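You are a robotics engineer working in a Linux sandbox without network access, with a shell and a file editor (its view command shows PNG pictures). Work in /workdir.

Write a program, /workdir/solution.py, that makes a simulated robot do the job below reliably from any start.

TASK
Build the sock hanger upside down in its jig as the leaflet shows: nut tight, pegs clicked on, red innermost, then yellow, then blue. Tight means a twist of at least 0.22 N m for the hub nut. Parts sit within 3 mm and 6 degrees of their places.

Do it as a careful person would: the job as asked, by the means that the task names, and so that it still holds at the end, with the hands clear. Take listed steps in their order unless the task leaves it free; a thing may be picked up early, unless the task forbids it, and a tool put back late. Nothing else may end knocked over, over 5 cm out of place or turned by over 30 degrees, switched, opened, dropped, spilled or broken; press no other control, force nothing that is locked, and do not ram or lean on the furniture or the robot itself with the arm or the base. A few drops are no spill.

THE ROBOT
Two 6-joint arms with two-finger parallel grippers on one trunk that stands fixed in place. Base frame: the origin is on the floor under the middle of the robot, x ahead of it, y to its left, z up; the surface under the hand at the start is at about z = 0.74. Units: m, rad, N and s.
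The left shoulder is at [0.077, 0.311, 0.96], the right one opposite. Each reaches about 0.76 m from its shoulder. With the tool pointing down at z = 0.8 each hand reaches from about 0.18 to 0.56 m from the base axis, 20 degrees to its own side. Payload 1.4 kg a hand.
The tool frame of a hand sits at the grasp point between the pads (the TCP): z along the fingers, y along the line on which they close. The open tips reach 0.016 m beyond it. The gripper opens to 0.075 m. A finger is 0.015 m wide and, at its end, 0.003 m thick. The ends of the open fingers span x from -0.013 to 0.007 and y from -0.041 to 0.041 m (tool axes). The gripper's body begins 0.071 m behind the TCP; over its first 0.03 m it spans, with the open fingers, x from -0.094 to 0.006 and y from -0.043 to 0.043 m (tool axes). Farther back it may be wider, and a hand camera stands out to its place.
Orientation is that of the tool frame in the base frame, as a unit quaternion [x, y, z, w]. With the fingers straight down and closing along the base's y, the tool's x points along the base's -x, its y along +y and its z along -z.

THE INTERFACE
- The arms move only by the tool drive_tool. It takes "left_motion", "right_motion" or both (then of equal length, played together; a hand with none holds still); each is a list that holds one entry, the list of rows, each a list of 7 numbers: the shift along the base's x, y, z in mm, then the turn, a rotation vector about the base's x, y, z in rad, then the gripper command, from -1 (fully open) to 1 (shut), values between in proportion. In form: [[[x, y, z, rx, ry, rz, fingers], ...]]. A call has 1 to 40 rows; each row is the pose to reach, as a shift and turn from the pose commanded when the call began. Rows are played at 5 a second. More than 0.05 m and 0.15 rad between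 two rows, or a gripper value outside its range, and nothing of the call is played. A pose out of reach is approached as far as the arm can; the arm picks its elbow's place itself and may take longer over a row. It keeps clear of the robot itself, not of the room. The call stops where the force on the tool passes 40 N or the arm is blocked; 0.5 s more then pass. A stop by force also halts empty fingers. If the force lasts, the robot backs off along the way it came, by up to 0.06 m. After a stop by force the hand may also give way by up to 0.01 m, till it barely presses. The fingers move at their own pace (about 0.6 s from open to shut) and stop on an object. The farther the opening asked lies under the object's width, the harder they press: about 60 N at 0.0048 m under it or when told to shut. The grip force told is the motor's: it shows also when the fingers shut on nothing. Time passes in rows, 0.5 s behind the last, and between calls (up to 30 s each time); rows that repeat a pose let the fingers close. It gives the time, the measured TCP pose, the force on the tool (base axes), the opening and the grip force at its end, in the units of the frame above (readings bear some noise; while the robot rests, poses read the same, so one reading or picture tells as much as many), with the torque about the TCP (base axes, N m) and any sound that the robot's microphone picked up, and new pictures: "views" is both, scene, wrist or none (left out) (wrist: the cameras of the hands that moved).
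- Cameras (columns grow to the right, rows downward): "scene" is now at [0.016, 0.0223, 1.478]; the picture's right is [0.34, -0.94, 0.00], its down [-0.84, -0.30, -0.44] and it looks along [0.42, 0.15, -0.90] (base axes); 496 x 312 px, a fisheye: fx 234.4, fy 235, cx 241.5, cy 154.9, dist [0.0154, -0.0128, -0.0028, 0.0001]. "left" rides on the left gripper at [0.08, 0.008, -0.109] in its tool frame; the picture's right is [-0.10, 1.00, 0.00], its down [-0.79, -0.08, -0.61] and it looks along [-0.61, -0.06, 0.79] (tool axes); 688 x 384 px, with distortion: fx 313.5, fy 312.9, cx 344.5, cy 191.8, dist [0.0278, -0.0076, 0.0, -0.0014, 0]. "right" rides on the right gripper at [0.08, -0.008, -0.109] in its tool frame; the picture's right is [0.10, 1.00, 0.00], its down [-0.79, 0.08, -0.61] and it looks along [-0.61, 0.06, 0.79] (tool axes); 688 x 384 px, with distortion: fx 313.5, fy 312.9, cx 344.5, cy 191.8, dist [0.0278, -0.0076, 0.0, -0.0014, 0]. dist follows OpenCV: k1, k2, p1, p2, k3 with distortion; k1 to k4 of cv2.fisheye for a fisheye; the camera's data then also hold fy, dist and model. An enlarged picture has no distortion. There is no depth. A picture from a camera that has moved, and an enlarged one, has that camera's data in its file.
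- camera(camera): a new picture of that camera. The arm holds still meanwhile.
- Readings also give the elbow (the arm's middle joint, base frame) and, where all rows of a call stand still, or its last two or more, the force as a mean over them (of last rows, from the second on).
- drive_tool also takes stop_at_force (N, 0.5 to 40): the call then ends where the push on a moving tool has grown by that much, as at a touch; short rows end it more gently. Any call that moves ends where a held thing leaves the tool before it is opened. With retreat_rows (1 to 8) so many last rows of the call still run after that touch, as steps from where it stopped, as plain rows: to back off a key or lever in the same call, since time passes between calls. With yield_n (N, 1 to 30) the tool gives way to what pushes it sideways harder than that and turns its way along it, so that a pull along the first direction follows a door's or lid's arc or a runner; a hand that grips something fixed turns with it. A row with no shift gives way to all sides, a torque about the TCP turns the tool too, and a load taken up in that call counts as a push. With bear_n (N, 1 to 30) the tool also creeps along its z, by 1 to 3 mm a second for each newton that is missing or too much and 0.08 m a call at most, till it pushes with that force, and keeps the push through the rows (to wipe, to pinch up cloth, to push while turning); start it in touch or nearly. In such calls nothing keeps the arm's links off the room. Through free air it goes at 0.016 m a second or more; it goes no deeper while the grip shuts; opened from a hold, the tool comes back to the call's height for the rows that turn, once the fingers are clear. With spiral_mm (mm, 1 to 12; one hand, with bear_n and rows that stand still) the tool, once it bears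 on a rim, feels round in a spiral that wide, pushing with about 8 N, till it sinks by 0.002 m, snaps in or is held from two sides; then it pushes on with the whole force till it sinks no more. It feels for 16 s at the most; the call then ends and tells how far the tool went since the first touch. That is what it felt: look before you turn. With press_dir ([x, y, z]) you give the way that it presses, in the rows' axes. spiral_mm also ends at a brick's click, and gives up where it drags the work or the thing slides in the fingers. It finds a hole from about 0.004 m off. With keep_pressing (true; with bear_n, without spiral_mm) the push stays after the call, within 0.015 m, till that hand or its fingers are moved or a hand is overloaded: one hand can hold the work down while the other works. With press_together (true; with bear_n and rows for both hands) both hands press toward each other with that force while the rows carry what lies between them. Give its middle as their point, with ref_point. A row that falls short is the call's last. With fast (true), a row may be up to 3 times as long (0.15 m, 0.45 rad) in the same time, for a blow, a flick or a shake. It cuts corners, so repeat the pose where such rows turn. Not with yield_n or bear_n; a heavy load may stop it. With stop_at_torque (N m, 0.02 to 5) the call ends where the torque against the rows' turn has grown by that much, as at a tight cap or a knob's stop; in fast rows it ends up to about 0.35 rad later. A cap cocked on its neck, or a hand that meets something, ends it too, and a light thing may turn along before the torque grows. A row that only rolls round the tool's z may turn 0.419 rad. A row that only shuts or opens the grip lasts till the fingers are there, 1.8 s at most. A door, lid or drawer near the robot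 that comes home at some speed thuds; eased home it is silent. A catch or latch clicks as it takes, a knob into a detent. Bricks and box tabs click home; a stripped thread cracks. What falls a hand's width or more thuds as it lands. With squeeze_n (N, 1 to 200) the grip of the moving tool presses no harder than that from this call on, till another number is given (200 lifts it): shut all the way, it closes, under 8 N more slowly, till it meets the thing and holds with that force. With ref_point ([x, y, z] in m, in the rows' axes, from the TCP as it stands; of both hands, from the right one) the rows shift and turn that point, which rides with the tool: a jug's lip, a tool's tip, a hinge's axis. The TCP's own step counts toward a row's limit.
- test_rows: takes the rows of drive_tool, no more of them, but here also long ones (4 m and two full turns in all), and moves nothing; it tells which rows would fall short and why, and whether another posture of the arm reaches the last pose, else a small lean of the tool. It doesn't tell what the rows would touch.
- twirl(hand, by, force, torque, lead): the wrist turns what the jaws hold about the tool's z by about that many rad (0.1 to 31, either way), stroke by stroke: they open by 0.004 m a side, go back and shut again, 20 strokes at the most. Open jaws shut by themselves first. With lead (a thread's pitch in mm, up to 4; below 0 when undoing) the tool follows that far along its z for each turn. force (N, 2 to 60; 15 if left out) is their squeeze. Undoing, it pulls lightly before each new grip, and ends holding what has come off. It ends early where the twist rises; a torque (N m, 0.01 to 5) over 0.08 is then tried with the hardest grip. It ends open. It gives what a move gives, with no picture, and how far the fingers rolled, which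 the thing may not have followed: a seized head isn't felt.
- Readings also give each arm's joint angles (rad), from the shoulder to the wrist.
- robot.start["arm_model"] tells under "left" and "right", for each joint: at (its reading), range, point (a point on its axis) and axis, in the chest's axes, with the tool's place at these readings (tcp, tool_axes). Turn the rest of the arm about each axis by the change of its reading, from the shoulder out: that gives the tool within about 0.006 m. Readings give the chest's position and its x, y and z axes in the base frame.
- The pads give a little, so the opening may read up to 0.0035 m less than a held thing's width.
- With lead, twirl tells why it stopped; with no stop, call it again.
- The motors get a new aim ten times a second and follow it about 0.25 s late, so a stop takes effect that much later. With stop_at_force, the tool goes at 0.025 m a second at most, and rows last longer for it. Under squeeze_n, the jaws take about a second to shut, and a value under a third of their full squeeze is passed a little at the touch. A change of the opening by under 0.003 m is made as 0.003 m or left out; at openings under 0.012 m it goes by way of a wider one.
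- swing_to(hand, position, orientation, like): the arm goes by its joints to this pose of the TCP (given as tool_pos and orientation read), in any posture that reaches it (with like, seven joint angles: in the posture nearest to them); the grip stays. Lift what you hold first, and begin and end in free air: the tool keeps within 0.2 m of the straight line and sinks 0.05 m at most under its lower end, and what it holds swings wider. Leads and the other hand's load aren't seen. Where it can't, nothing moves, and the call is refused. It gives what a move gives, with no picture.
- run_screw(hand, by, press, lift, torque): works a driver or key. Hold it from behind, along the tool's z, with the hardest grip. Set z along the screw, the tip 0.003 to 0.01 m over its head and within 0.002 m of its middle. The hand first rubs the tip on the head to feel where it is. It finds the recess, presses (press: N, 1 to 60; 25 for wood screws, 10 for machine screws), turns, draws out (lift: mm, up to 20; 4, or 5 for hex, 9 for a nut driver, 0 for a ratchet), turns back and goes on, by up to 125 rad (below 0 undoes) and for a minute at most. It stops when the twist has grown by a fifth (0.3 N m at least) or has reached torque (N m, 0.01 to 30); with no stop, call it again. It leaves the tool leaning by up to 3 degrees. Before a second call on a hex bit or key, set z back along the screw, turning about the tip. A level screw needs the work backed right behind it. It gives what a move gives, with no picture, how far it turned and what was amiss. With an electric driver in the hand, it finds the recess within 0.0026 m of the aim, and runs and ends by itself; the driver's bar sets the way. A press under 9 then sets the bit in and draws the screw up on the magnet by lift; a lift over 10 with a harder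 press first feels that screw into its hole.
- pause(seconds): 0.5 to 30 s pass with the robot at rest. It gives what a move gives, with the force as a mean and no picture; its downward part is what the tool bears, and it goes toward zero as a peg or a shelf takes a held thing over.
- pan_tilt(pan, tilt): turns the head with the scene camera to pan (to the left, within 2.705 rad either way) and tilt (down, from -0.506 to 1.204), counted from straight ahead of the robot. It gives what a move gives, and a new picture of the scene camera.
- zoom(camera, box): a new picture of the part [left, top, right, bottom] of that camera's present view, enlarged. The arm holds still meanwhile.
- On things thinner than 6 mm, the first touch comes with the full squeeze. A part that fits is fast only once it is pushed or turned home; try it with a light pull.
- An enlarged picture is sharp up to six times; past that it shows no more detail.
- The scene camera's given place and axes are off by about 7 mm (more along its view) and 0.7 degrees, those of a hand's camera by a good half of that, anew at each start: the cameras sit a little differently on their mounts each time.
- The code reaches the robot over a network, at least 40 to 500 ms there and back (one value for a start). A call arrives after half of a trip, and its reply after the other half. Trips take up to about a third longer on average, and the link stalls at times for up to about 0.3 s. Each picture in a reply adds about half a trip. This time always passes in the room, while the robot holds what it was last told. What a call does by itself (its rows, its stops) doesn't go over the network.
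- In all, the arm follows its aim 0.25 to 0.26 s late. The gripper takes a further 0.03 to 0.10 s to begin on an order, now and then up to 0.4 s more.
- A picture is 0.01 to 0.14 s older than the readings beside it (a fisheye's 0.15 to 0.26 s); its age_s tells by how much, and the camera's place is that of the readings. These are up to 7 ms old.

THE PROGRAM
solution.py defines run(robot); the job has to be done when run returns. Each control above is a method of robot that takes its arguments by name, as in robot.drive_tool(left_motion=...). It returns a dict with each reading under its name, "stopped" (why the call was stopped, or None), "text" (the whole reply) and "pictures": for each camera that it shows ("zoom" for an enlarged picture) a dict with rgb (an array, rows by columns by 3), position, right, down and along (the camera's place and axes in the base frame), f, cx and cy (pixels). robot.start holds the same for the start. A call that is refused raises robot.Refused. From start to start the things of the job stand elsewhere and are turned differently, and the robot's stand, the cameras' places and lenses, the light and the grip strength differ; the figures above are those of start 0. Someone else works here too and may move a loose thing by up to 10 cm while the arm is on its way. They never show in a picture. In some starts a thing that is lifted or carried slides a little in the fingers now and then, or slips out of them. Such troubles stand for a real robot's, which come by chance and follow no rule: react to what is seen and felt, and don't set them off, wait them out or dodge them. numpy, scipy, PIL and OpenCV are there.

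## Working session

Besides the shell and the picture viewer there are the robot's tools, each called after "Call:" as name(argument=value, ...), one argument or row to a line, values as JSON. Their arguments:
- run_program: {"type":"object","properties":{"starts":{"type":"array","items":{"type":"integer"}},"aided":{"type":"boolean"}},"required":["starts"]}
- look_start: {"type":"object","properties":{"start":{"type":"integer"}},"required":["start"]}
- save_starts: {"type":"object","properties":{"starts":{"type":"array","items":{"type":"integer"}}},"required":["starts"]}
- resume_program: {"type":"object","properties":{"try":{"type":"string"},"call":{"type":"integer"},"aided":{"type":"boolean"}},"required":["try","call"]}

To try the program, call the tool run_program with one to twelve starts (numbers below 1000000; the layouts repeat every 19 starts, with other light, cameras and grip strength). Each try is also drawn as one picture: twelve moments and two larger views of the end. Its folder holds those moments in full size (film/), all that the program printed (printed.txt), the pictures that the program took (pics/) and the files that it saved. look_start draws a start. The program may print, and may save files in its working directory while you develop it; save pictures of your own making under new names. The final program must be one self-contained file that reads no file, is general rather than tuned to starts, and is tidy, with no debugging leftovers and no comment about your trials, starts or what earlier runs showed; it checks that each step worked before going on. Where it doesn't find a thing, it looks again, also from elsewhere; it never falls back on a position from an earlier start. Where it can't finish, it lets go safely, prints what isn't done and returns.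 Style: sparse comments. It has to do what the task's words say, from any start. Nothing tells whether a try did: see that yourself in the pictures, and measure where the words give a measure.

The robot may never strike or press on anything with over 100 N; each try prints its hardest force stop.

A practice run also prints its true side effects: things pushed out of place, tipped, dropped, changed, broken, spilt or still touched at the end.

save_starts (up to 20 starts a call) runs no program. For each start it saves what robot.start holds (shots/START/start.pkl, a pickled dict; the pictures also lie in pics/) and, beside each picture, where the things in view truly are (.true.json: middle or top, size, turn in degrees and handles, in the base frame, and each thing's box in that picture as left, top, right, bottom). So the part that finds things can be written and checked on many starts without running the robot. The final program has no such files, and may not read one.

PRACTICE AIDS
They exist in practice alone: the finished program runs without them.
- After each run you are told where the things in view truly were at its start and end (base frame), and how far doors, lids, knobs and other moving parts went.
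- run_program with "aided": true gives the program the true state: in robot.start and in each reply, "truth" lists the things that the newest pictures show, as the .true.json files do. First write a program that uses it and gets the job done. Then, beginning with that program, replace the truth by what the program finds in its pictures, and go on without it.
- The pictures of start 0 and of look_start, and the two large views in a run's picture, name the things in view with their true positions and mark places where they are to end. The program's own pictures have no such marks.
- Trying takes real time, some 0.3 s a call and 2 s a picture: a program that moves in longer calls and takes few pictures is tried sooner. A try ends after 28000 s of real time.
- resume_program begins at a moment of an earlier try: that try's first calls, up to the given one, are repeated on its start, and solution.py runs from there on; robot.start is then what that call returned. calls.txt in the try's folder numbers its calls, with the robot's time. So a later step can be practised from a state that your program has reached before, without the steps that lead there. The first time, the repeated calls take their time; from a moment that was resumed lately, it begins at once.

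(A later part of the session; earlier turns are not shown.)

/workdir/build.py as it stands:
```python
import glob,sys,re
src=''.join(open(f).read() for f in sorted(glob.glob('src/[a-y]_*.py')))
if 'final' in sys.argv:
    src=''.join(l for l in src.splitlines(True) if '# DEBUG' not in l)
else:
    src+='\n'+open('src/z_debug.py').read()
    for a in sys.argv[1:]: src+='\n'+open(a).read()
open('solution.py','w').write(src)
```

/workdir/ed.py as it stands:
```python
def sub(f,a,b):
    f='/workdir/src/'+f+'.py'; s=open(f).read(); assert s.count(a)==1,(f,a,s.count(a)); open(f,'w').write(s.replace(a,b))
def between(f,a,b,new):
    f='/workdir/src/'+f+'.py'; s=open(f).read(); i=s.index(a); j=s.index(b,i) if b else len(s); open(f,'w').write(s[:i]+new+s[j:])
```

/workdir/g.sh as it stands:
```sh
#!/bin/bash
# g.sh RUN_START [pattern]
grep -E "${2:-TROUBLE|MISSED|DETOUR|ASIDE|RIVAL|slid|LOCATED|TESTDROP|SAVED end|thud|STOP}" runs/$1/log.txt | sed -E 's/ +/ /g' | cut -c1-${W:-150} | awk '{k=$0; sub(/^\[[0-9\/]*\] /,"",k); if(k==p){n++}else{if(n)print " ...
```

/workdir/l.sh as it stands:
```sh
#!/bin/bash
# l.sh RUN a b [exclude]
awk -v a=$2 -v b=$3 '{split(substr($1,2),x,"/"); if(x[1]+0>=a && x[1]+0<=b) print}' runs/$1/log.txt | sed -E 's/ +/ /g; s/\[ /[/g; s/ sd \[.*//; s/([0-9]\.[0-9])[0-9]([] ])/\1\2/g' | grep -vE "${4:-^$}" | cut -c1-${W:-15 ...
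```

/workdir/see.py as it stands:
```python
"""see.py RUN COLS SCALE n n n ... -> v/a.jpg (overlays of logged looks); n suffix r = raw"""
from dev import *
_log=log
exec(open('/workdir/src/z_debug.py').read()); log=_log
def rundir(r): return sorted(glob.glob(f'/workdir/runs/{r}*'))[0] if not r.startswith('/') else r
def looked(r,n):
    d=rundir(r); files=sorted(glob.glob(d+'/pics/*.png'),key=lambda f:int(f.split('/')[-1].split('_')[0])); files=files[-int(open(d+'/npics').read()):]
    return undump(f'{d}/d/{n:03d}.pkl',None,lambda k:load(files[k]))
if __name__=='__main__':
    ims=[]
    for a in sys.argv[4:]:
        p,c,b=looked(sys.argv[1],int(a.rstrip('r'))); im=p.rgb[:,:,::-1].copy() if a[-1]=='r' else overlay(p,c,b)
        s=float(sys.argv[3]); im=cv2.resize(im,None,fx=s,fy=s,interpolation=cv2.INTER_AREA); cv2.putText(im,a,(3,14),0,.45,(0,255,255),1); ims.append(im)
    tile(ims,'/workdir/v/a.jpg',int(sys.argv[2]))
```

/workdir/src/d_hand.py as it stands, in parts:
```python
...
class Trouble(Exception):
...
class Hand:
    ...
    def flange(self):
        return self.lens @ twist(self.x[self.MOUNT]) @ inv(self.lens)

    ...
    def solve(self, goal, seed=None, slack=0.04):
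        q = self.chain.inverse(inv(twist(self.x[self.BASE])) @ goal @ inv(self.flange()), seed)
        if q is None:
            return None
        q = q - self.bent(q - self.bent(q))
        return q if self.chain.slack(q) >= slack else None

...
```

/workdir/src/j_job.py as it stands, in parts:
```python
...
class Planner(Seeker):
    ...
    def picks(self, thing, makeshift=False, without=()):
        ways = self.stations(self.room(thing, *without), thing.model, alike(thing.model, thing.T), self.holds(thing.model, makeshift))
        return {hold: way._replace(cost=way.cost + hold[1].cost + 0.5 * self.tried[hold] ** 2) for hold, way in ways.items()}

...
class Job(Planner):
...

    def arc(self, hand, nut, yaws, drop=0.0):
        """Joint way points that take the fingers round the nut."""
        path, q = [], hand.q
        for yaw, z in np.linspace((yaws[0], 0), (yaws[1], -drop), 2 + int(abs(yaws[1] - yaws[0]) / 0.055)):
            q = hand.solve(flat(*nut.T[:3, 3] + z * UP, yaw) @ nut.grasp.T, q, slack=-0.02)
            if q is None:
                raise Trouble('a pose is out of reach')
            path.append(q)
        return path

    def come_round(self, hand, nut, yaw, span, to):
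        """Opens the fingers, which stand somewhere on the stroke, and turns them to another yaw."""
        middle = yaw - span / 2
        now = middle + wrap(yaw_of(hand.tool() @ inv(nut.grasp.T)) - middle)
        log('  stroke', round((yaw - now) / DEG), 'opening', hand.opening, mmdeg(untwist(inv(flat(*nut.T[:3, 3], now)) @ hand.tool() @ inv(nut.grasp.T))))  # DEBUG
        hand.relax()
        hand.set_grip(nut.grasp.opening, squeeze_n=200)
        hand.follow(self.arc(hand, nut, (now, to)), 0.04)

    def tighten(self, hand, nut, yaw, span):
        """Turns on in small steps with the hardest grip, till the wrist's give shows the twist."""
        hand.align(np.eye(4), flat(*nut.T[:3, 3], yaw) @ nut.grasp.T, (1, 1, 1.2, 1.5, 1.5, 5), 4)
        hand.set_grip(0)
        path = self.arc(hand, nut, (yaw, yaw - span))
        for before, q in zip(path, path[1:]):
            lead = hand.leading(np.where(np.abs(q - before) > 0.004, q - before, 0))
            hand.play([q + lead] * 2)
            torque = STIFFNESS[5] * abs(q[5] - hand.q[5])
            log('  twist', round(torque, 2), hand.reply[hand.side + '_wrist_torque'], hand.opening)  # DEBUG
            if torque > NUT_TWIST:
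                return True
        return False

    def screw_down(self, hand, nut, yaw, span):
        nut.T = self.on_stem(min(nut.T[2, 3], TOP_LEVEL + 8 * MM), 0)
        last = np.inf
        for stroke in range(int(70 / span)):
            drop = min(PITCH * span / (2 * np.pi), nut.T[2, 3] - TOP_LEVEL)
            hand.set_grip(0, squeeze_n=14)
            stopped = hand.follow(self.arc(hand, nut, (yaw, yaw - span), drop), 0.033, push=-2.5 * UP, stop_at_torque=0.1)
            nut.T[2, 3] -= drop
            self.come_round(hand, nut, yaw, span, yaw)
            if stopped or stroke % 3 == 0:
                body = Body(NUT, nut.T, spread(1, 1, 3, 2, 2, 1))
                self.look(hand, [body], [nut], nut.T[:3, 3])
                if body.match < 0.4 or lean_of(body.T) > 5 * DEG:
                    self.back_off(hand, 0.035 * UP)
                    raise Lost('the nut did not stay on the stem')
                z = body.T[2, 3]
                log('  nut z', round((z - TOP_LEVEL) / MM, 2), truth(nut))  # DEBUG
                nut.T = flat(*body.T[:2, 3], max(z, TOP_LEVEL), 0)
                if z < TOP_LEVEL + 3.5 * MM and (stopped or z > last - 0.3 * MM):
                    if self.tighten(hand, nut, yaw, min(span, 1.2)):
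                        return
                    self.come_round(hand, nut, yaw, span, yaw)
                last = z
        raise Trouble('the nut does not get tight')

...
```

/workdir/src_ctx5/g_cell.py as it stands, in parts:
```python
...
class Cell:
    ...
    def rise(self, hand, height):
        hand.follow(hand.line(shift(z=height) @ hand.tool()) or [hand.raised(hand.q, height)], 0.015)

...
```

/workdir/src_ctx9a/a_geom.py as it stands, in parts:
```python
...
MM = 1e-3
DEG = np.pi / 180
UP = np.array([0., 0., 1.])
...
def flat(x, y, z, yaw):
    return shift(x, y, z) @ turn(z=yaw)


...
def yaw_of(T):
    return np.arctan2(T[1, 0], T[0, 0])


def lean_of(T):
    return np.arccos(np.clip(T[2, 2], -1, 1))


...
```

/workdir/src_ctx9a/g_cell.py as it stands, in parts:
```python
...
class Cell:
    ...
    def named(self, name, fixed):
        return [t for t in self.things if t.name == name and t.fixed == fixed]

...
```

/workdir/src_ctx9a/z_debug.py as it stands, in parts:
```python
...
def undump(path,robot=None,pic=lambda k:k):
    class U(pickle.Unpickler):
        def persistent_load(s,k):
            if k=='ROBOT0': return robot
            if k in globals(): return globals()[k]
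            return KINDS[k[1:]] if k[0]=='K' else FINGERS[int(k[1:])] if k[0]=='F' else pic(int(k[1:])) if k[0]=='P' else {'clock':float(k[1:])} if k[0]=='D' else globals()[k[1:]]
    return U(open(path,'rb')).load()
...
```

```bash
cd /workdir && cat > /tmp/e.py <<'E'
from ed import *
between('j_job','    def arc(self','    def come_round','''    def arc(self, hand, nut, *marks):
        """Joint way points that take the fingers round the nut, by way of marks: pairs of a yaw and a rise."""
        path, q = [], hand.q
        for yaw, z in np.vstack([np.linspace(a, b, 2 + int(abs(b[0] - a[0]) / 0.055)) for a, b in zip(marks, marks[1:])]):
            q = hand.solve(flat(*nut.T[:3, 3] + z * UP, yaw) @ nut.grasp.T, q, slack=-0.02)
            if q is None:
                raise Trouble('a pose is out of reach')
            path.append(q)
        return path

''')
sub('j_job','''"""Opens the fingers, which stand somewhere on the stroke, and turns them to another yaw."""''','''"""Opens the fingers, which stand somewhere on the stroke, and turns them to another yaw, well clear of the flange."""''')
sub('j_job','self.arc(hand, nut, (now, to)), 0.04)','self.arc(hand, nut, (now, 9 * MM), (to, 9 * MM), (to, MM)), 0.04)')
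sub('j_job','self.arc(hand, nut, (yaw, yaw - span))','self.arc(hand, nut, (yaw, 0), (yaw - span, 0))')
sub('j_job','self.arc(hand, nut, (yaw, yaw - span), drop)','self.arc(hand, nut, (yaw, 0), (yaw - span, -drop))')
E
cat ed.py; python3 - < /tmp/e.py; grep -n "def arc" -A22 src/j_job.py; ./g.sh 033_start18 "TROUBLE|MISSED|DETOUR|ASIDE|RIVAL|slid|LOCATED|TESTDROP|SAVED end|thud|STOP|MOUNT|SURVEY"; echo; ./g.sh 031_start56 "TROUBLE|MISSED|DETOUR|ASIDE|RIVAL|slid|LOCATED|TESTDROP|SAVED end|thud|STOP|MOUNT arm|SURVEY"
```

```text
def sub(f,a,b):
    f='/workdir/src/'+f+'.py'; s=open(f).read(); assert s.count(a)==1,(f,a,s.count(a)); open(f,'w').write(s.replace(a,b))
def between(f,a,b,new):
    f='/workdir/src/'+f+'.py'; s=open(f).read(); i=s.index(a); j=s.index(b,i) if b else len(s); open(f,'w').write(s[:i]+new+s[j:])
379:    def arc(self, hand, nut, *marks):
380-        """Joint way points that take the fingers round the nut, by way of marks: pairs of a yaw and a rise."""
381-        path, q = [], hand.q
382-        for yaw, z in np.vstack([np.linspace(a, b, 2 + int(abs(b[0] - a[0]) / 0.055)) for a, b in zip(marks, marks[1:])]):
383-            q = hand.solve(flat(*nut.T[:3, 3] + z * UP, yaw) @ nut.grasp.T, q, slack=-0.02)
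384-            if q is None:
385-                raise Trouble('a pose is out of reach')
386-            path.append(q)
387-        return path
388-
389-    def come_round(self, hand, nut, yaw, span, to):
390-        """Opens the fingers, which stand somewhere on the stroke, and turns them to another yaw, well clear of the flange."""
391-        middle = yaw - span / 2
392-        now = middle + wrap(yaw_of(hand.tool() @ inv(nut.grasp.T)) - middle)
393-        log('  stroke', round((yaw - now) / DEG), 'opening', hand.opening, mmdeg(untwist(inv(flat(*nut.T[:3, 3], now)) @ hand.tool() @ inv(nut.grasp.T))))  # DEBUG
394-        hand.relax()
395-        hand.set_grip(nut.grasp.opening, squeeze_n=200)
396-        hand.follow(self.arc(hand, nut, (now, 9 * MM), (to, 9 * MM), (to, MM)), 0.04)
397-
398-    def tighten(self, hand, nut, yaw, span):
399-        """Turns on in small steps with the hardest grip, till the wrist's give shows the twist."""
400-        hand.align(np.eye(4), flat(*nut.T[:3, 3], yaw) @ nut.grasp.T, (1, 1, 1.2, 1.5, 1.5, 5), 4)
401-        hand.set_grip(0)
[39/8] MOUNT hook left from [291.42 213.98] to [374.91 -68.34] costs 1.0 0.6 at [ 1.58 -5.88 28.93] tilt 38
[51/11] slid? 1 0.82 0.59
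[63/17] MOUNT hub right from [ 478.85 -261.12] to [374.98 -68.52] costs 0.4 0.2 at [-0. 0. 21.5] tilt 0
[92/26] MOUNT arm right from [ 323.04 -371.43] to [ 304.16 -124.44] costs 0.1 0.2 at [-36.3 0. 20.89] tilt 8
[101/29] TESTDROP arm [ 348.49 -382.08 798.69]
[103/29] TROUBLE Lost test drop
[109/29] MOUNT arm left from [527.03 288.14] to [ 430.64 -138.58] costs 0.5 0.2 at [-42.97 0. 20.01] tilt 23
[134/37] MOUNT arm left from [283.36 296.04] to [318.43 2.23] costs 0.2 0.2 at [-36.3 0. 20.89] tilt 8
[157/45] MOUNT arm right from [ 317. -369.92] to [ 304.54 -125.06] costs 0.2 0.1 at [-34.64 0. 20.56] tilt 15
[182/53] TROUBLE Lost the arm lies where it cannot be taken
   x13
[251/53] SAVED end call 251 sim 556.5 real 1044 cpu 208

[53/12] LOCATED arm 0.55 [632.05 -56.02 749.97] up [0.03 0.98 0.22] rest False [0.55 0.55 0.53 0.51 0.5 0.48 0.47 0.45]
[70/16] slid? 1 0.84 0.59
[112/31] MOUNT arm right from [ 331.12 -364.41] to [ 312.61 -118.64] costs 0.1 0.2 at [-36.3 0. 20.89] tilt 8
[121/34] TEXT drive_tool ['heard: thud', 'stopped in row 5 (right hand): the held thing left the tool; the commanded pose is now the measured one']
[121/34] STOP stopped in row 5 (right hand): the held thing left the tool; the commanded pose is now the measured one []
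[122/34] TROUBLE Lost the arm slipped out of the fingers
[137/38] LOCATED arm 0.51 [628.73 -86.38 751.12] up [0.01 0.98 0.2 ] rest False [0.51 0.5 0.5 0.48 0.48 0.48 0.47 0.47]
[155/46] LOCATED arm 1.07 [ 164.11 -384.04 753.18] up [ 0. -0.03 1. ] rest False [1.07 0.96 0.95 0.95 0.94 0.91 0.9 0.89]
[155/46] MOUNT arm right from [ 365.13 -376.34] to [ 312.61 -118.64] costs 0.2 0.1 at [-34.64 0. 20.56] tilt 15
[177/54] MOUNT arm left from [538.84 295.1 ] to [453.71 -7.1 ] costs 0.2 0.5 at [-39.7 0. 20.89] tilt 8
[210/62] MOUNT arm left from [294.26 303.6 ] to [327.85 8.36] costs 0.2 0.2 at [-36.3 0. 20.89] tilt 8
[232/70] DETOUR arm right 4.3 [ 431.11 -336.69 740. ] lean 0.0 57 at [78.75 0. 20.69] way [-0.5 0. -0.87] 2.3
[253/75] MOUNT arm right from [ 431.11 -336.69] to [ 439.68 -132.67] costs 0.2 0.3 at [-34.64 0. 20.56] tilt 15
[297/86] slid? 1 0.7 0.44
[359/96] STOP stopped in row 1 (right hand): the torque grew by the amount asked; the commanded pose is now the measured one []
[397/102] STOP stopped in row 6 (right hand): the torque grew by the amount asked; the commanded pose is now the measured one []
[710/168] SAVED end call 710 sim 1504.3 real 3508 cpu 176
```

```bash
cd /workdir && cat src/g_cell.py src/i_search.py
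```

```text
# ---------------------------------------------------------------- the work cell

class Thing:
    def __init__(self, kind, T, stand=None):
        self.kind, self.model, self.name = kind, kind.model, kind.name
        self.T, self.stand = T, stand
        self.fixed = kind.name == 'jig'
        self.grasp = self.in_hand = self.doubt = None

    def solids(self):
        return [apply(self.T, s) for s in self.model.solids]


def outside(region, points):
    """How far the points lie beyond the outline of a region, seen from above."""
    sides = ConvexHull(region[:, :2]).equations
    return (points[:, :2] @ sides[:, :2].T + sides[:, 2]).max(1)


def looking(eye, target, roll):
    along = unit(target - eye)
    right = unit(np.cross(UP, along))
    return pose(eye, np.c_[right, np.cross(along, right), along]) @ turn(z=roll)


class Cell:
    def __init__(self, robot):
        self.robot = robot
        self.hands = [Hand(robot, side) for side in ('left', 'right')]
        self.things, self.jig, self.board = [], None, []
        self.scene_fix, self.active = np.eye(4), None
        self.table = self.laid_out = None
        self.rng = np.random.default_rng(0)

    def named(self, name, fixed):
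        return [t for t in self.things if t.name == name and t.fixed == fixed]

    def missing(self):
        return {KINDS[name]: n - sum(t.name == name for t in self.things) for name, n in PARTS.items()}

    def room(self, *without):
        return Room([s for t in self.things if t not in without for s in t.solids()] + self.board)

    def relocate(self, part, T):
        for peg in (t for t in self.things if t.stand is part):
            peg.T = T @ inv(part.T) @ peg.T
        part.T = T

    def scene_view(self):
        whole = Picture(self.robot.pan_tilt(pan=0.0, tilt=1.05)['pictures']['scene'])
        pictures = []
        for y in (0.55, 0.18, -0.18, -0.55):
            centre = whole.project(apply(inv(whole.told), [0.47, y, TABLE]))[0]
            centre = np.clip(centre, 70, [whole.w - 70, whole.h - 70]).astype(int).tolist()
            corners = [centre[0] - 70, centre[1] - 70, centre[0] + 70, centre[1] + 70]
            pictures.append(Picture(self.robot.zoom(camera='scene', box=corners)['pictures']['zoom']))
        return Survey(pictures, self.scene_fix @ pictures[0].told)

    def first_survey(self):
        survey = self.scene_view()
        foot = survey.board()
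        found = survey.find({KINDS['jig']: 1})
        if not found:
            raise Trouble('the jig was not found')
        jig = Body(JIG, found[0][1], spread(50, 50, 0.1, 0.05, 0.05, 10))
        survey.bodies.pop()
        self.scene_fix = survey.register(jig)
        survey.explain(jig.parts, jig.T)
        self.jig = Thing(KINDS['jig'], flat(*jig.T[:2, 3], TABLE, wrap(yaw_of(jig.T), np.pi)))
        self.things = [self.jig]
        if foot is not None:
            along = unit(foot[1] - foot[0])
            back = np.cross(UP, along) * np.sign(np.cross(UP, along)[0])
            ends = apply(self.scene_fix, foot + np.outer([-0.005, 0.005], along))
            self.board = [np.array([e + d * back + h * UP for e in ends
                                    for d, h in ((0, 0), (0.08, 0.33), (0.2, 0.33), (0.2, 0))])]
        self.collect(survey)
        self.table = survey.corners()
        self.laid_out = np.vstack([s for t in self.things for s in t.solids()])

    def collect(self, survey):
        """Adds the things that are missing, as far as the survey shows them."""
        for kind, T in survey.find({KINDS['rack']: 2 - len(self.named('rack', False))}):
            rack = Thing(kind, T)
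            self.things.append(rack)
            for place in RACK_PLACES:
                colour = survey.peg_colour(T @ place)
                if colour:
                    self.things.append(Thing(KINDS[colour + ' peg'], T @ place, rack))
        self.things += [Thing(kind, T) for kind, T in survey.find(self.missing())]

    def bulk(self, hand):
        """Points on the hand and its load, in the tool's frame."""
        load = [apply(hand.held.in_hand, SKINS[hand.held.model])] if hand.held else []
        return np.vstack([hand_skin(max(hand.opening, 0.01))] + load)

    def back_off(self, hand, by):
        hand.follow(hand.line(pose(by) @ hand.tool()) or [hand.shifted(hand.q, by)], 0.015)

    def go(self, hand, q):
        if q is None:
            raise Trouble('a pose is out of reach')
        room, points = self.room(), self.bulk(hand)
        if room.depth(apply(hand.tool(), points), SNUG) > 0:
            self.back_off(hand, min(0.1, room.depth(apply(hand.tool(), points), CLOSE) + 0.005) * UP)
        path = room.route(hand, q, points)
        if path is None:
            raise Trouble('no clear way was found')
        if hand.follow(path, 0.045):
            raise Lost(f'the {hand.side} arm was stopped on its way')

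    def use(self, hand):
        """One arm works at a time; the other waits aside."""
        if self.active not in (None, hand):
            self.go(self.active, PARKED)
        if hand not in (None, self.active):
            hand.rest_here()
        self.active = hand

    def structure(self, *without):
        return Body([(t.model, t.T) for t in self.things if t.fixed and t not in without], np.eye(4))

    def fingers(self, hand, **options):
        return Body(hand.parts(), inv(hand.lens), rides=True, **options)

    def others(self, near, *without):
        """What may hide a part of the view."""
        return Body([(t.model, t.T) for t in self.things if not t.fixed and t not in without
                     and np.linalg.norm(t.T[:2, 3] - near[:2]) < 0.25], np.eye(4), weight=0)

    def viewpoints(self, hand, target, far, count, sides=(0, -0.8, 0.8, -1.6, 1.6, -2.4, 2.4, np.pi), size=0.01):
        """Joint poses, unlike each other, from which the hand's camera sees the target."""
        room, points, options = self.room(), hand_skin(FULL_OPEN), []
        solids = [(t.model, t.T) for t in self.things if t.model.distance(apply(inv(t.T), [target]))[0] > MM] + [(LEDGE, ALONE)]
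        marks = target + np.vstack([circle(r, 0.008, n=4) for r in (0.01, size)])
        home = np.arctan2(*(hand.chain.points[0] - target)[1::-1])
        for more, side, rise, roll in product((0, 0.05), sides, (0.75, 0.55, 0.95, 1.2), (0, -0.3, 0.3)):
            eye = apply(pose(target) @ turn(z=home + side) @ turn(y=-rise), [far + more, 0, 0])
            tool = looking(eye, target, roll) @ turn(x=-0.12) @ inv(hand.lens)
            q = hand.solve(tool, slack=0.1) if room.depth(apply(tool, points), WIDE) < -0.015 else None
            if q is not None and abs(q[4] - np.pi / 2) < 0.8 and trunk_gap(hand, q, points) > 0.015:
                options.append((unhidden(marks - eye, [(m, pose(-eye) @ T) for m, T in solids]).sum(), q))
        options = [q for shown, q in options if shown >= max(o[0] for o in options) - 1]
        chosen = options[:1]
        while 0 < len(chosen) < min(count, len(options)):
            chosen.append(max(options, key=lambda q: min(np.linalg.norm(q - c) for c in chosen)))
        return chosen

    def find_fingers(self, hand):
        """Measures where the camera sits on the hand; returns whether the fingers were made out well."""
        shots, found = [], []
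        for opening, zoom in ((FULL_OPEN, 1.5), (0.02, 2.0)):
            hand.set_grip(opening)
            shots.append((hand.picture(apply(inv(hand.lens), [0, 0, -0.005]), zoom), hand.parts()[:2]))
        hand.set_grip(FULL_OPEN)
        for step in product(range(-8, 9, 4), repeat=3):
            prior, cov = inv(hand.told_lens), moved_spread(spread(4, 4, 4, 0.4, 0.4, 0.4), hand.told_lens)
            T, matches = prior @ pose(np.array(step) * MM), []
            for picture, parts in shots:
                body = Body(parts, prior, cov, rides=True)
                body.T = T
                for reaches in ((16, 12, 9), (7, 5, 4, 3, 3)):
                    fit([picture], np.eye(4), np.eye(6), [body], reaches)
                prior, T, cov = body.T, body.T, 3 * body.post
                matches.append(body.match)
            found.append((np.mean(matches), inv(T)))
        match, hand.lens = max(found, key=lambda f: f[0])
        log('  fingers', hand.lens[:3, 3] / MM, round(match, 2), sum(f[0] > match - 0.03 for f in found))  # DEBUG
        return match > 0.7

    def sight_jig(self, hand):
        """Corrects the hand's calibration by a view of the jig."""
        picture, jig = hand.picture(), self.structure()
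        bodies = [jig, self.fingers(hand, weight=0), self.others(self.jig.T[:3, 3])]
        expected, cov = hand.camera()[0], hand.camera_spread()
        rng = np.random.default_rng(0)
        for attempt in range(14):
            camera = expected @ twist(rng.multivariate_normal(np.zeros(6), cov) * min(attempt, 1.5))
            camera = camera @ slide(picture, camera, bodies, [jig], 70)
            camera = fit([picture], camera, 4 * cov, bodies, (40, 30, 22, 16, 12, 8), expected)[0]
            camera, seen_cov = fit([picture], camera, cov, bodies, (7, 5, 4, 3, 3), expected)
            if jig.match > 0.62:
                break
        log('  jig', mmdeg(untwist(inv(expected) @ camera)), round(jig.match, 2), round(jig.seen), attempt)  # DEBUG
        show(picture, camera, bodies, 'jig')  # DEBUG
        if jig.match > 0.62:
            hand.learn(camera, seen_cov)
        return jig.match > 0.62

    def calibrate(self, hand):
        good = 0
        for q in self.viewpoints(hand, self.jig.T[:3, 3] + 0.06 * UP, 0.28, 8, (0, -0.4, 0.4, -0.8, 0.8)):
            self.go(hand, q)
            good += self.sight_jig(hand)
            if good == 4:
                break
        if good < 2:
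            raise Trouble(f'the {hand.side} hand could not make out the jig')


# ---------------------------------------------------------------- looking for what is missing

View = namedtuple('View', 'pictures camera hiders evidence ray marks')
NOOKS = [np.array([x, y, TABLE]) for x in (0.17, 0.48) for y in (-0.42, -0.14, 0.14, 0.42)]


def locate(kind, views, spot):
    """The pose, however it lies, of a thing whose paint shows near the spot in several views; or None."""
    model, rng = kind.model, np.random.default_rng(0)
    points = rng.permutation(SKINS[model])[:90] - model.centre

    def cover(turns, places):
        X = np.einsum('nij,kj->nki', turns.as_matrix(), points) + places[:, None]
        score = -100 * np.maximum(0, TABLE - MM - X[..., 2].min(1))
        for view in views:
            picture = view.pictures[0]
            uv = picture.project(apply(inv(view.camera), X.reshape(-1, 3))).reshape(len(X), -1, 2)
            blur = 0.2 * model.radius * picture.f[0] / np.linalg.norm(spot - view.camera[:3, 3])
            explained = [1 / (1 + (((uv - mark) ** 2).sum(2).min(1) / blur ** 2) ** 2) for mark in view.marks]
            score += (picture.sample(view.evidence, uv).mean(1) + 2 * np.mean(explained, axis=0) - 2) / len(views)
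        return score

    rests = Rotation.from_matrix(rng.choice([T[:3, :3] for T, _ in kind.rests], 7000))
    turns = Rotation.concatenate([Rotation.from_quat(rng.normal(size=(7000, 4))), Rotation.from_rotvec(np.outer(range(7000), UP)) * rests])
    places = spot + rng.normal(0, 0.15 * model.radius, (14000, 3))
    places[:, 2] = np.maximum(places[:, 2], TABLE - (turns.as_matrix()[:, 2] @ points.T).min(1))
    best = cover(turns, places).reshape(40, 350).argmax(1) + 350 * np.arange(40)
    for size in np.geomspace(0.12, 0.015, 8):
        parents = np.repeat(best, 40)
        noise = rng.normal(0, size, (len(parents), 6)) * (np.arange(len(parents)) % 40 > 0)[:, None]
        turns, places = turns[parents] * Rotation.from_rotvec(2 * noise[:, :3]), places[parents] + model.radius * noise[:, 3:]
        best = cover(turns, places).reshape(40, 40).argmax(1) + 40 * np.arange(40)
    found = []
    for R, place in zip(turns[best].as_matrix(), places[best]):
        body, edges = Body([(model, pose(-model.centre))], pose(place, R), spread(4, 4, 4, 12, 12, 12)), []
        for reaches, view in product(((12, 9, 7), (5, 4, 3)), views):
            fit(view.pictures, view.camera, spread(0.3, 0.3, 0.3, 0.05, 0.05, 0.05), [body, view.hiders], reaches)
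            body.prior, body.cov = body.T, body.post + spread(*[reaches[0] / 30] * 3, *[reaches[0] / 6] * 3)
            edges.append((body.match * body.seen, body.seen + 10))
        paint = cover(Rotation.from_matrix([body.T[:3, :3]]), body.T[None, :3, 3])[0]
        (matched, seen), T = np.sum(edges[-len(views):], axis=0), body.T @ pose(-model.centre)
        found.append((matched / seen + 0.4 * paint, matched, T, kind.at_rest(T)))
    score, _, T, lying = max(found, key=lambda f: f[0] + 0.15 * np.log(1 + f[1]) + 0.08 * (f[3] is not None))
    log(f'  LOCATED {kind.name} {score:.2f}', apply(T, model.centre) / MM, 'up', T[2, :3], 'rest', lying is not None, np.sort([f[0] for f in found])[::-1][:8])  # DEBUG
    return None if score < 0.55 else T if lying is None else lying


class Seeker(Handler):
    def patches(self, kind, picture, camera, hiders, spot, reach):
        """Where a picture shows paint of the kind that no known thing explains: a map (-1 to 1), and each patch's ray and pixels."""
        def cover(parts):
            return grown(shadow(picture, camera, parts, ALONE), 3) > 0

        rays = picture.rays(np.indices((picture.w, picture.h)).T) @ camera[:3, :3].T
        far = (spot[2] - camera[2, 3]) / np.minimum(rays[:, 2], -0.01)
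        ground = camera[:3, 3] + rays * far[:, None]
        near = (np.linalg.norm(ground - spot, axis=1) < reach) & (outside(self.table, ground) < -8 * MM)
        for solid in self.board:
            near &= ~Model([solid / MM], step=100).hides(camera[:3, 3], ground, 6 * MM)
        near = near.reshape(picture.h, -1) & ~cover(hiders + [(t.model, t.T) for t in self.things if t.kind.paints == kind.paints])
        known = cover([(t.model, t.T) for t in self.things])
        if (near & ~known).sum() < 500:
            return None, []
        paint = (paint_map(picture, near & ~known)[kind.paints[0]] & near).astype(np.uint8)
        paint = cv2.morphologyEx(cv2.morphologyEx(paint, cv2.MORPH_OPEN, square(3)), cv2.MORPH_CLOSE, square(5))
        _, labels, stats, centres = cv2.connectedComponentsWithStats(paint)
        at = np.round(centres[1:]).astype(int) @ [1, picture.w]
        areas = stats[1:, cv2.CC_STAT_AREA] * (far[at] / picture.f[0] / MM) ** 2
        evidence = np.select([paint > 0, ~near, known], [1, -0.2, -0.6], -1).astype(np.float32)
        merits = areas * (1.2 - np.linalg.norm(ground[at] - spot, axis=1) / reach) ** 2
        found = [(unit(rays[at[k]]), self.rng.choice(np.argwhere(labels.T == k + 1), 30))
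                 for k in np.argsort(-merits) if 3.5 * kind.model.radius / MM < areas[k] < 6000]
        return cv2.GaussianBlur(evidence, (0, 0), 1.5), found

    def sightings(self, kind, spot, far, count):
        """Looks at a spot from several sides; yields the views that show something of the kind there."""
        hands = sorted(self.hands, key=lambda h: np.linalg.norm(h.chain.points[0] - spot))
        stands = ((hand, q) for hand in hands for q in self.viewpoints(hand, spot, far, count, size=0.6 * kind.model.radius))
        for hand, q in islice(stands, count):
            try:
                self.use(hand)
                self.go(hand, q)
                hand.set_grip(FULL_OPEN)
            except Trouble:
                continue
            pictures, camera, _ = self.look(hand, [], [], spot)
            own = [(m, hand.tool() @ T) for m, T in hand.parts()]
            evidence, found = self.patches(kind, pictures[0], camera, own, spot, 2 * far - 0.3)
            log('  sighting', kind.name, spot / MM, len(found))  # DEBUG
            if found:
                yield View(pictures, camera, Body(own + [(t.model, t.T) for t in self.things], ALONE, weight=0), evidence, *found[0])

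    def examine(self, kind, spot):
        """Measures a thing that lies near the spot, and adds it to those known."""
        views = list(islice(self.sightings(kind, spot, 0.22, 4), 2))
        if len(views) < 2:
            return False
        across = [np.eye(3) - np.outer(v.ray, v.ray) for v in views]
        crossing = spot + np.linalg.solve(sum(across) + 0.001 * np.eye(3), sum(A @ (v.camera[:3, 3] - spot) for A, v in zip(across, views)))
        keep_views(kind, views, crossing)  # DEBUG
        T = locate(kind, views, crossing)
        if T is not None:
            self.things.append(Thing(kind, T))
            log('   ', truth(self.things[-1]))  # DEBUG
        return T is not None

    def search(self, kind, survey):
        """Looks with the hands' cameras: first where the survey hints at something, then where it can't see."""
        room = self.room()
        found = self.patches(kind, survey.view, survey.camera, [(LEDGE, ALONE)], self.jig.T[:3, 3], 1)[1]
        if any(self.examine(kind, room.meet(survey.camera[:3, 3], ray)) for ray, _ in found[:3]):
            return True
        return any(self.examine(kind, room.meet(view.camera[:3, 3], view.ray))
                   for nook in NOOKS for view in self.sightings(kind, nook, 0.28, 2))

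    def survey_again(self, doubted=None):
        """Keeps the loose things that still lie where they did, and looks for the others."""
        self.use(None)
        survey = self.scene_view()
        survey.board()
        survey.register(self.structure())
        survey.explain(self.structure().parts, np.eye(4))
        for rack in self.named('rack', False):
            pegs = [t for t in self.things if t.stand is rack]
            kind = Kind('rack', RACK, rack.kind.paints, [(0, 0, 360)], [(PEG, inv(rack.T) @ t.T) for t in pegs])
            if not survey.confirms(kind, rack.T):
                for _, T in survey.find({kind: 1}):
                    self.relocate(rack, T)
        self.things = [t for t in self.things if t.fixed or t.model is RACK or t is not doubted
                       and (survey.peg_colour(t.T) in t.kind.paints if t.stand else survey.confirms(t.kind, t.T))]
        kept = len(self.things)
        self.collect(survey)
        show_survey(survey, self.things)  # DEBUG
        for thing in self.things[kept:]:
            usual = thing.model is HOOK or thing.model is not PEG and lean_of(thing.T) < 0.1
            if not usual or doubted and thing.kind is doubted.kind:
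                self.things.remove(thing)
                if not self.examine(thing.kind, apply(thing.T, thing.model.centre)):
                    self.things.append(thing)
        for kind, count in self.missing().items():
            while count and self.search(kind, survey):
                count -= 1
```

```bash
cd /workdir && python3 build.py && cat > /tmp/a.py <<'E'
from see import *
for f in ('033_start18/state_182','033_start18/state_end','031_start56/state_210'):
    j=undump(f'/workdir/runs/{f}.pkl')
    for t in j.named('arm',False):
        print(f,t.T[:3,3]/MM,yaw_of(t.T)/DEG,lean_of(t.T)/DEG)
        P=j.picks(t,True); print(len(P),[(h[0].side,np.round(h[1].T[:3,3]/MM),np.round(h[1].T[:3,2],2),round(w.cost,1)) for h,w in sorted(P.items(),key=lambda kv:kv[1].cost)[:5]])
    h=j.hands[1]; print(h.x[h.OFFSET]/DEG,h.x[h.BASE]*1000, h.chain.points[0])
E
python3 - < /tmp/a.py; ./l.sh 033_start18 180 215 CREPT | head -40; ls runs/033_start18
```

```text
033_start18/state_182 [878.7 125.9 740. ] 84.08735099070705 0.001854396556280284
0 []
[ 0.22  0.37  0.22  3.94  1.21 -0.11] [ 20.14  -6.01  -3.7   -3.1  -15.52   8.48] [ 0.06 -0.3   0.92]
033_start18/state_end [881.12 125.57 740.  ] 83.85955678880913 0.0021355522663504475
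0 []
[ 0.22  0.37  0.22  3.94  1.21 -0.11] [ 20.14  -6.01  -3.7   -3.1  -15.52   8.48] [ 0.06 -0.3   0.92]
031_start56/state_210 [294.26 303.6  740.  ] -177.88208040888935 0.002863845459355055
[182/51] look [-0.3 0.4 -0.5 0.2 -0.0 0.0] 0.85/317 0.76/1237 0 [1.1 0.3 -0.6 -0.2 0.6 -0.2]
[182/53] PLACED arm [1.1 0.3 -0.6 -0.2 0.6 -0.2] 0.8 317 
[182/53] SAVED 182 call 182 sim 367.4 real 634 cpu 62
[182/53] TROUBLE Lost the arm lies where it cannot be taken
[182/53] SAVED 182 call 182 sim 367.4 real 642 cpu 70
[188/53] confirm rack 1.0 [0.4 -0.0 0. 0.0 -0. -0.0]
[188/53] confirm rack 1.0 [-0.5 -0.3 -0. -0. -0. -0.0]
[188/53] confirm nut 1.0 [-0.6 0.3 -0. 0. 0.0 0.0]
[188/53] confirm arm 0.6 [0.1 -2.3 0. 0. -0. -0.2]
[188/53] TROUBLE Lost the arm lies where it cannot be taken
[188/53] SAVED 188 call 188 sim 383.0 real 675 cpu 78
[193/53] confirm rack 1.0 [0.4 -0.0 0. 0.0 -0. -0.0]
[193/53] confirm rack 1.0 [-0.5 -0.3 -0. -0. -0. -0.0]
[193/53] confirm nut 1.0 [-0.6 0.3 -0. 0. 0.0 0.0]
[193/53] found arm [881.1 125.5 ] yaw 84 lean 0 score 0.69
[193/53] TROUBLE Lost the arm lies where it cannot be taken
[193/53] SAVED 193 call 193 sim 394.5 real 704 cpu 91
[198/53] confirm rack 1.0 [0.4 -0.0 0. 0.0 -0. -0.0]
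[198/53] confirm rack 1.0 [-0.5 -0.3 -0. -0. -0. -0.0]
[198/53] confirm nut 1.0 [-0.6 0.3 -0. 0. 0.0 0.0]
[198/53] confirm arm 0.6 [0.2 0.0 0. 0. 0. -0.0]
[198/53] TROUBLE Lost the arm lies where it cannot be taken
[198/53] SAVED 198 call 198 sim 409.7 real 733 cpu 99
[203/53] confirm rack 1.0 [0.4 -0.0 0. 0.0 -0. -0.0]
[203/53] confirm rack 1.0 [-0.5 -0.3 -0. -0. -0. -0.0]
[203/53] confirm nut 1.0 [-0.6 0.3 -0. 0. 0.0 0.0]
[203/53] found arm [881.0 125.4] yaw 84 lean 0 score 0.70
[203/53] TROUBLE Lost the arm lies where it cannot be taken
[203/53] SAVED 203 call 203 sim 420.7 real 763 cpu 112
[208/53] confirm rack 1.0 [0.4 -0.0 0. 0.0 -0.0 -0.0]
[208/53] confirm rack 1.0 [-0.5 -0.3 -0. -0. -0. -0.0]
[208/53] confirm nut 1.0 [-0.6 0.3 -0. 0. 0.0 0.0]
[208/53] confirm arm 0.6 [0.1 -0.0 0. 0. 0. 0.0]
[208/53] TROUBLE Lost the arm lies where it cannot be taken
[208/53] SAVED 208 call 208 sim 435.9 real 796 cpu 120
[213/53] confirm rack 1.0 [0.4 -0.0 0. 0.0 -0. -0.1 ]
[213/53] confirm rack 1.0 [-0.5 -0.3 -0. -0. -0. -0.0]
[213/53] confirm nut 1.0 [-0.6 0.3 -0. 0. 0.0 0.0]
[213/53] found arm [881.1 125.4] yaw 84 lean 0 score 0.69
[213/53] TROUBLE Lost the arm lies where it cannot be taken
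calls.txt
d
end.jpg
film
film.png
log.txt
npics
pics
printed.txt
solution.py
state_103.pkl
state_134.pkl
state_157.pkl
state_182.pkl
state_188.pkl
state_193.pkl
state_198.pkl
state_203.pkl
state_208.pkl
state_213.pkl
state_218.pkl
state_223.pkl
state_228.pkl
state_233.pkl
state_238.pkl
state_243.pkl
state_248.pkl
state_39.pkl
state_63.pkl
state_92.pkl
state_end.pkl
survey_109.jpg
survey_188.jpg
survey_193.jpg
survey_198.jpg
survey_203.jpg
survey_208.jpg
survey_213.jpg
survey_218.jpg
survey_223.jpg
survey_228.jpg
survey_233.jpg
survey_238.jpg
survey_243.jpg
survey_248.jpg
trace.txtTraceback (most recent call last):
  File "<stdin>", line 6, in <module>
  File "/workdir/src/j_job.py", line 53, in picks
    ways = self.stations(self.room(thing, *without), thing.model, alike(thing.model, thing.T), self.holds(thing.model, makeshift))
  File "/workdir/src/j_job.py", line 38, in stations
    for k, T in enumerate(poses) for way in [station(hand, room, T, grasp, model, rise)] if way]
                                             ~~~~~~~^^^^^^^^^^^^^^^^^^^^^^^^^^^^^^^^^^^
  File "/workdir/src/f_plan.py", line 209, in station
    q = hand.solve(tool, slack=slack) if room.depth(empty, SNUG) < (0 if slack else 2 * MM) else None
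        ~~~~~~~~~~^^^^^^^^^^^^^^^^^^^
  File "/workdir/src/d_hand.py", line 145, in solve
    q = q - self.bent(q - self.bent(q))
                          ~~~~~~~~~^^^
  File "/workdir/src/d_hand.py", line 131, in bent
    return x[self.OFFSET] + x[self.LOCAL] + x[self.PLAY] * self.side_of_play + x[self.SAG] * self.moments(q) + x[self.FAR] * stretch(q)
           ~~~~~~~~~~~~~~~~~~~~~~~~~~~~~~~~~~~~~~~~~~~~~~~~~~~~~~~~~~~~~~~~~~~~~~~~~~~~~~~~~~~~~~~~~~~~~~~~~~^~~~~~~~~~~~~~~~~~~~~~~~~~
ValueError: operands could not be broadcast together with shapes (6,) (0,) 
```

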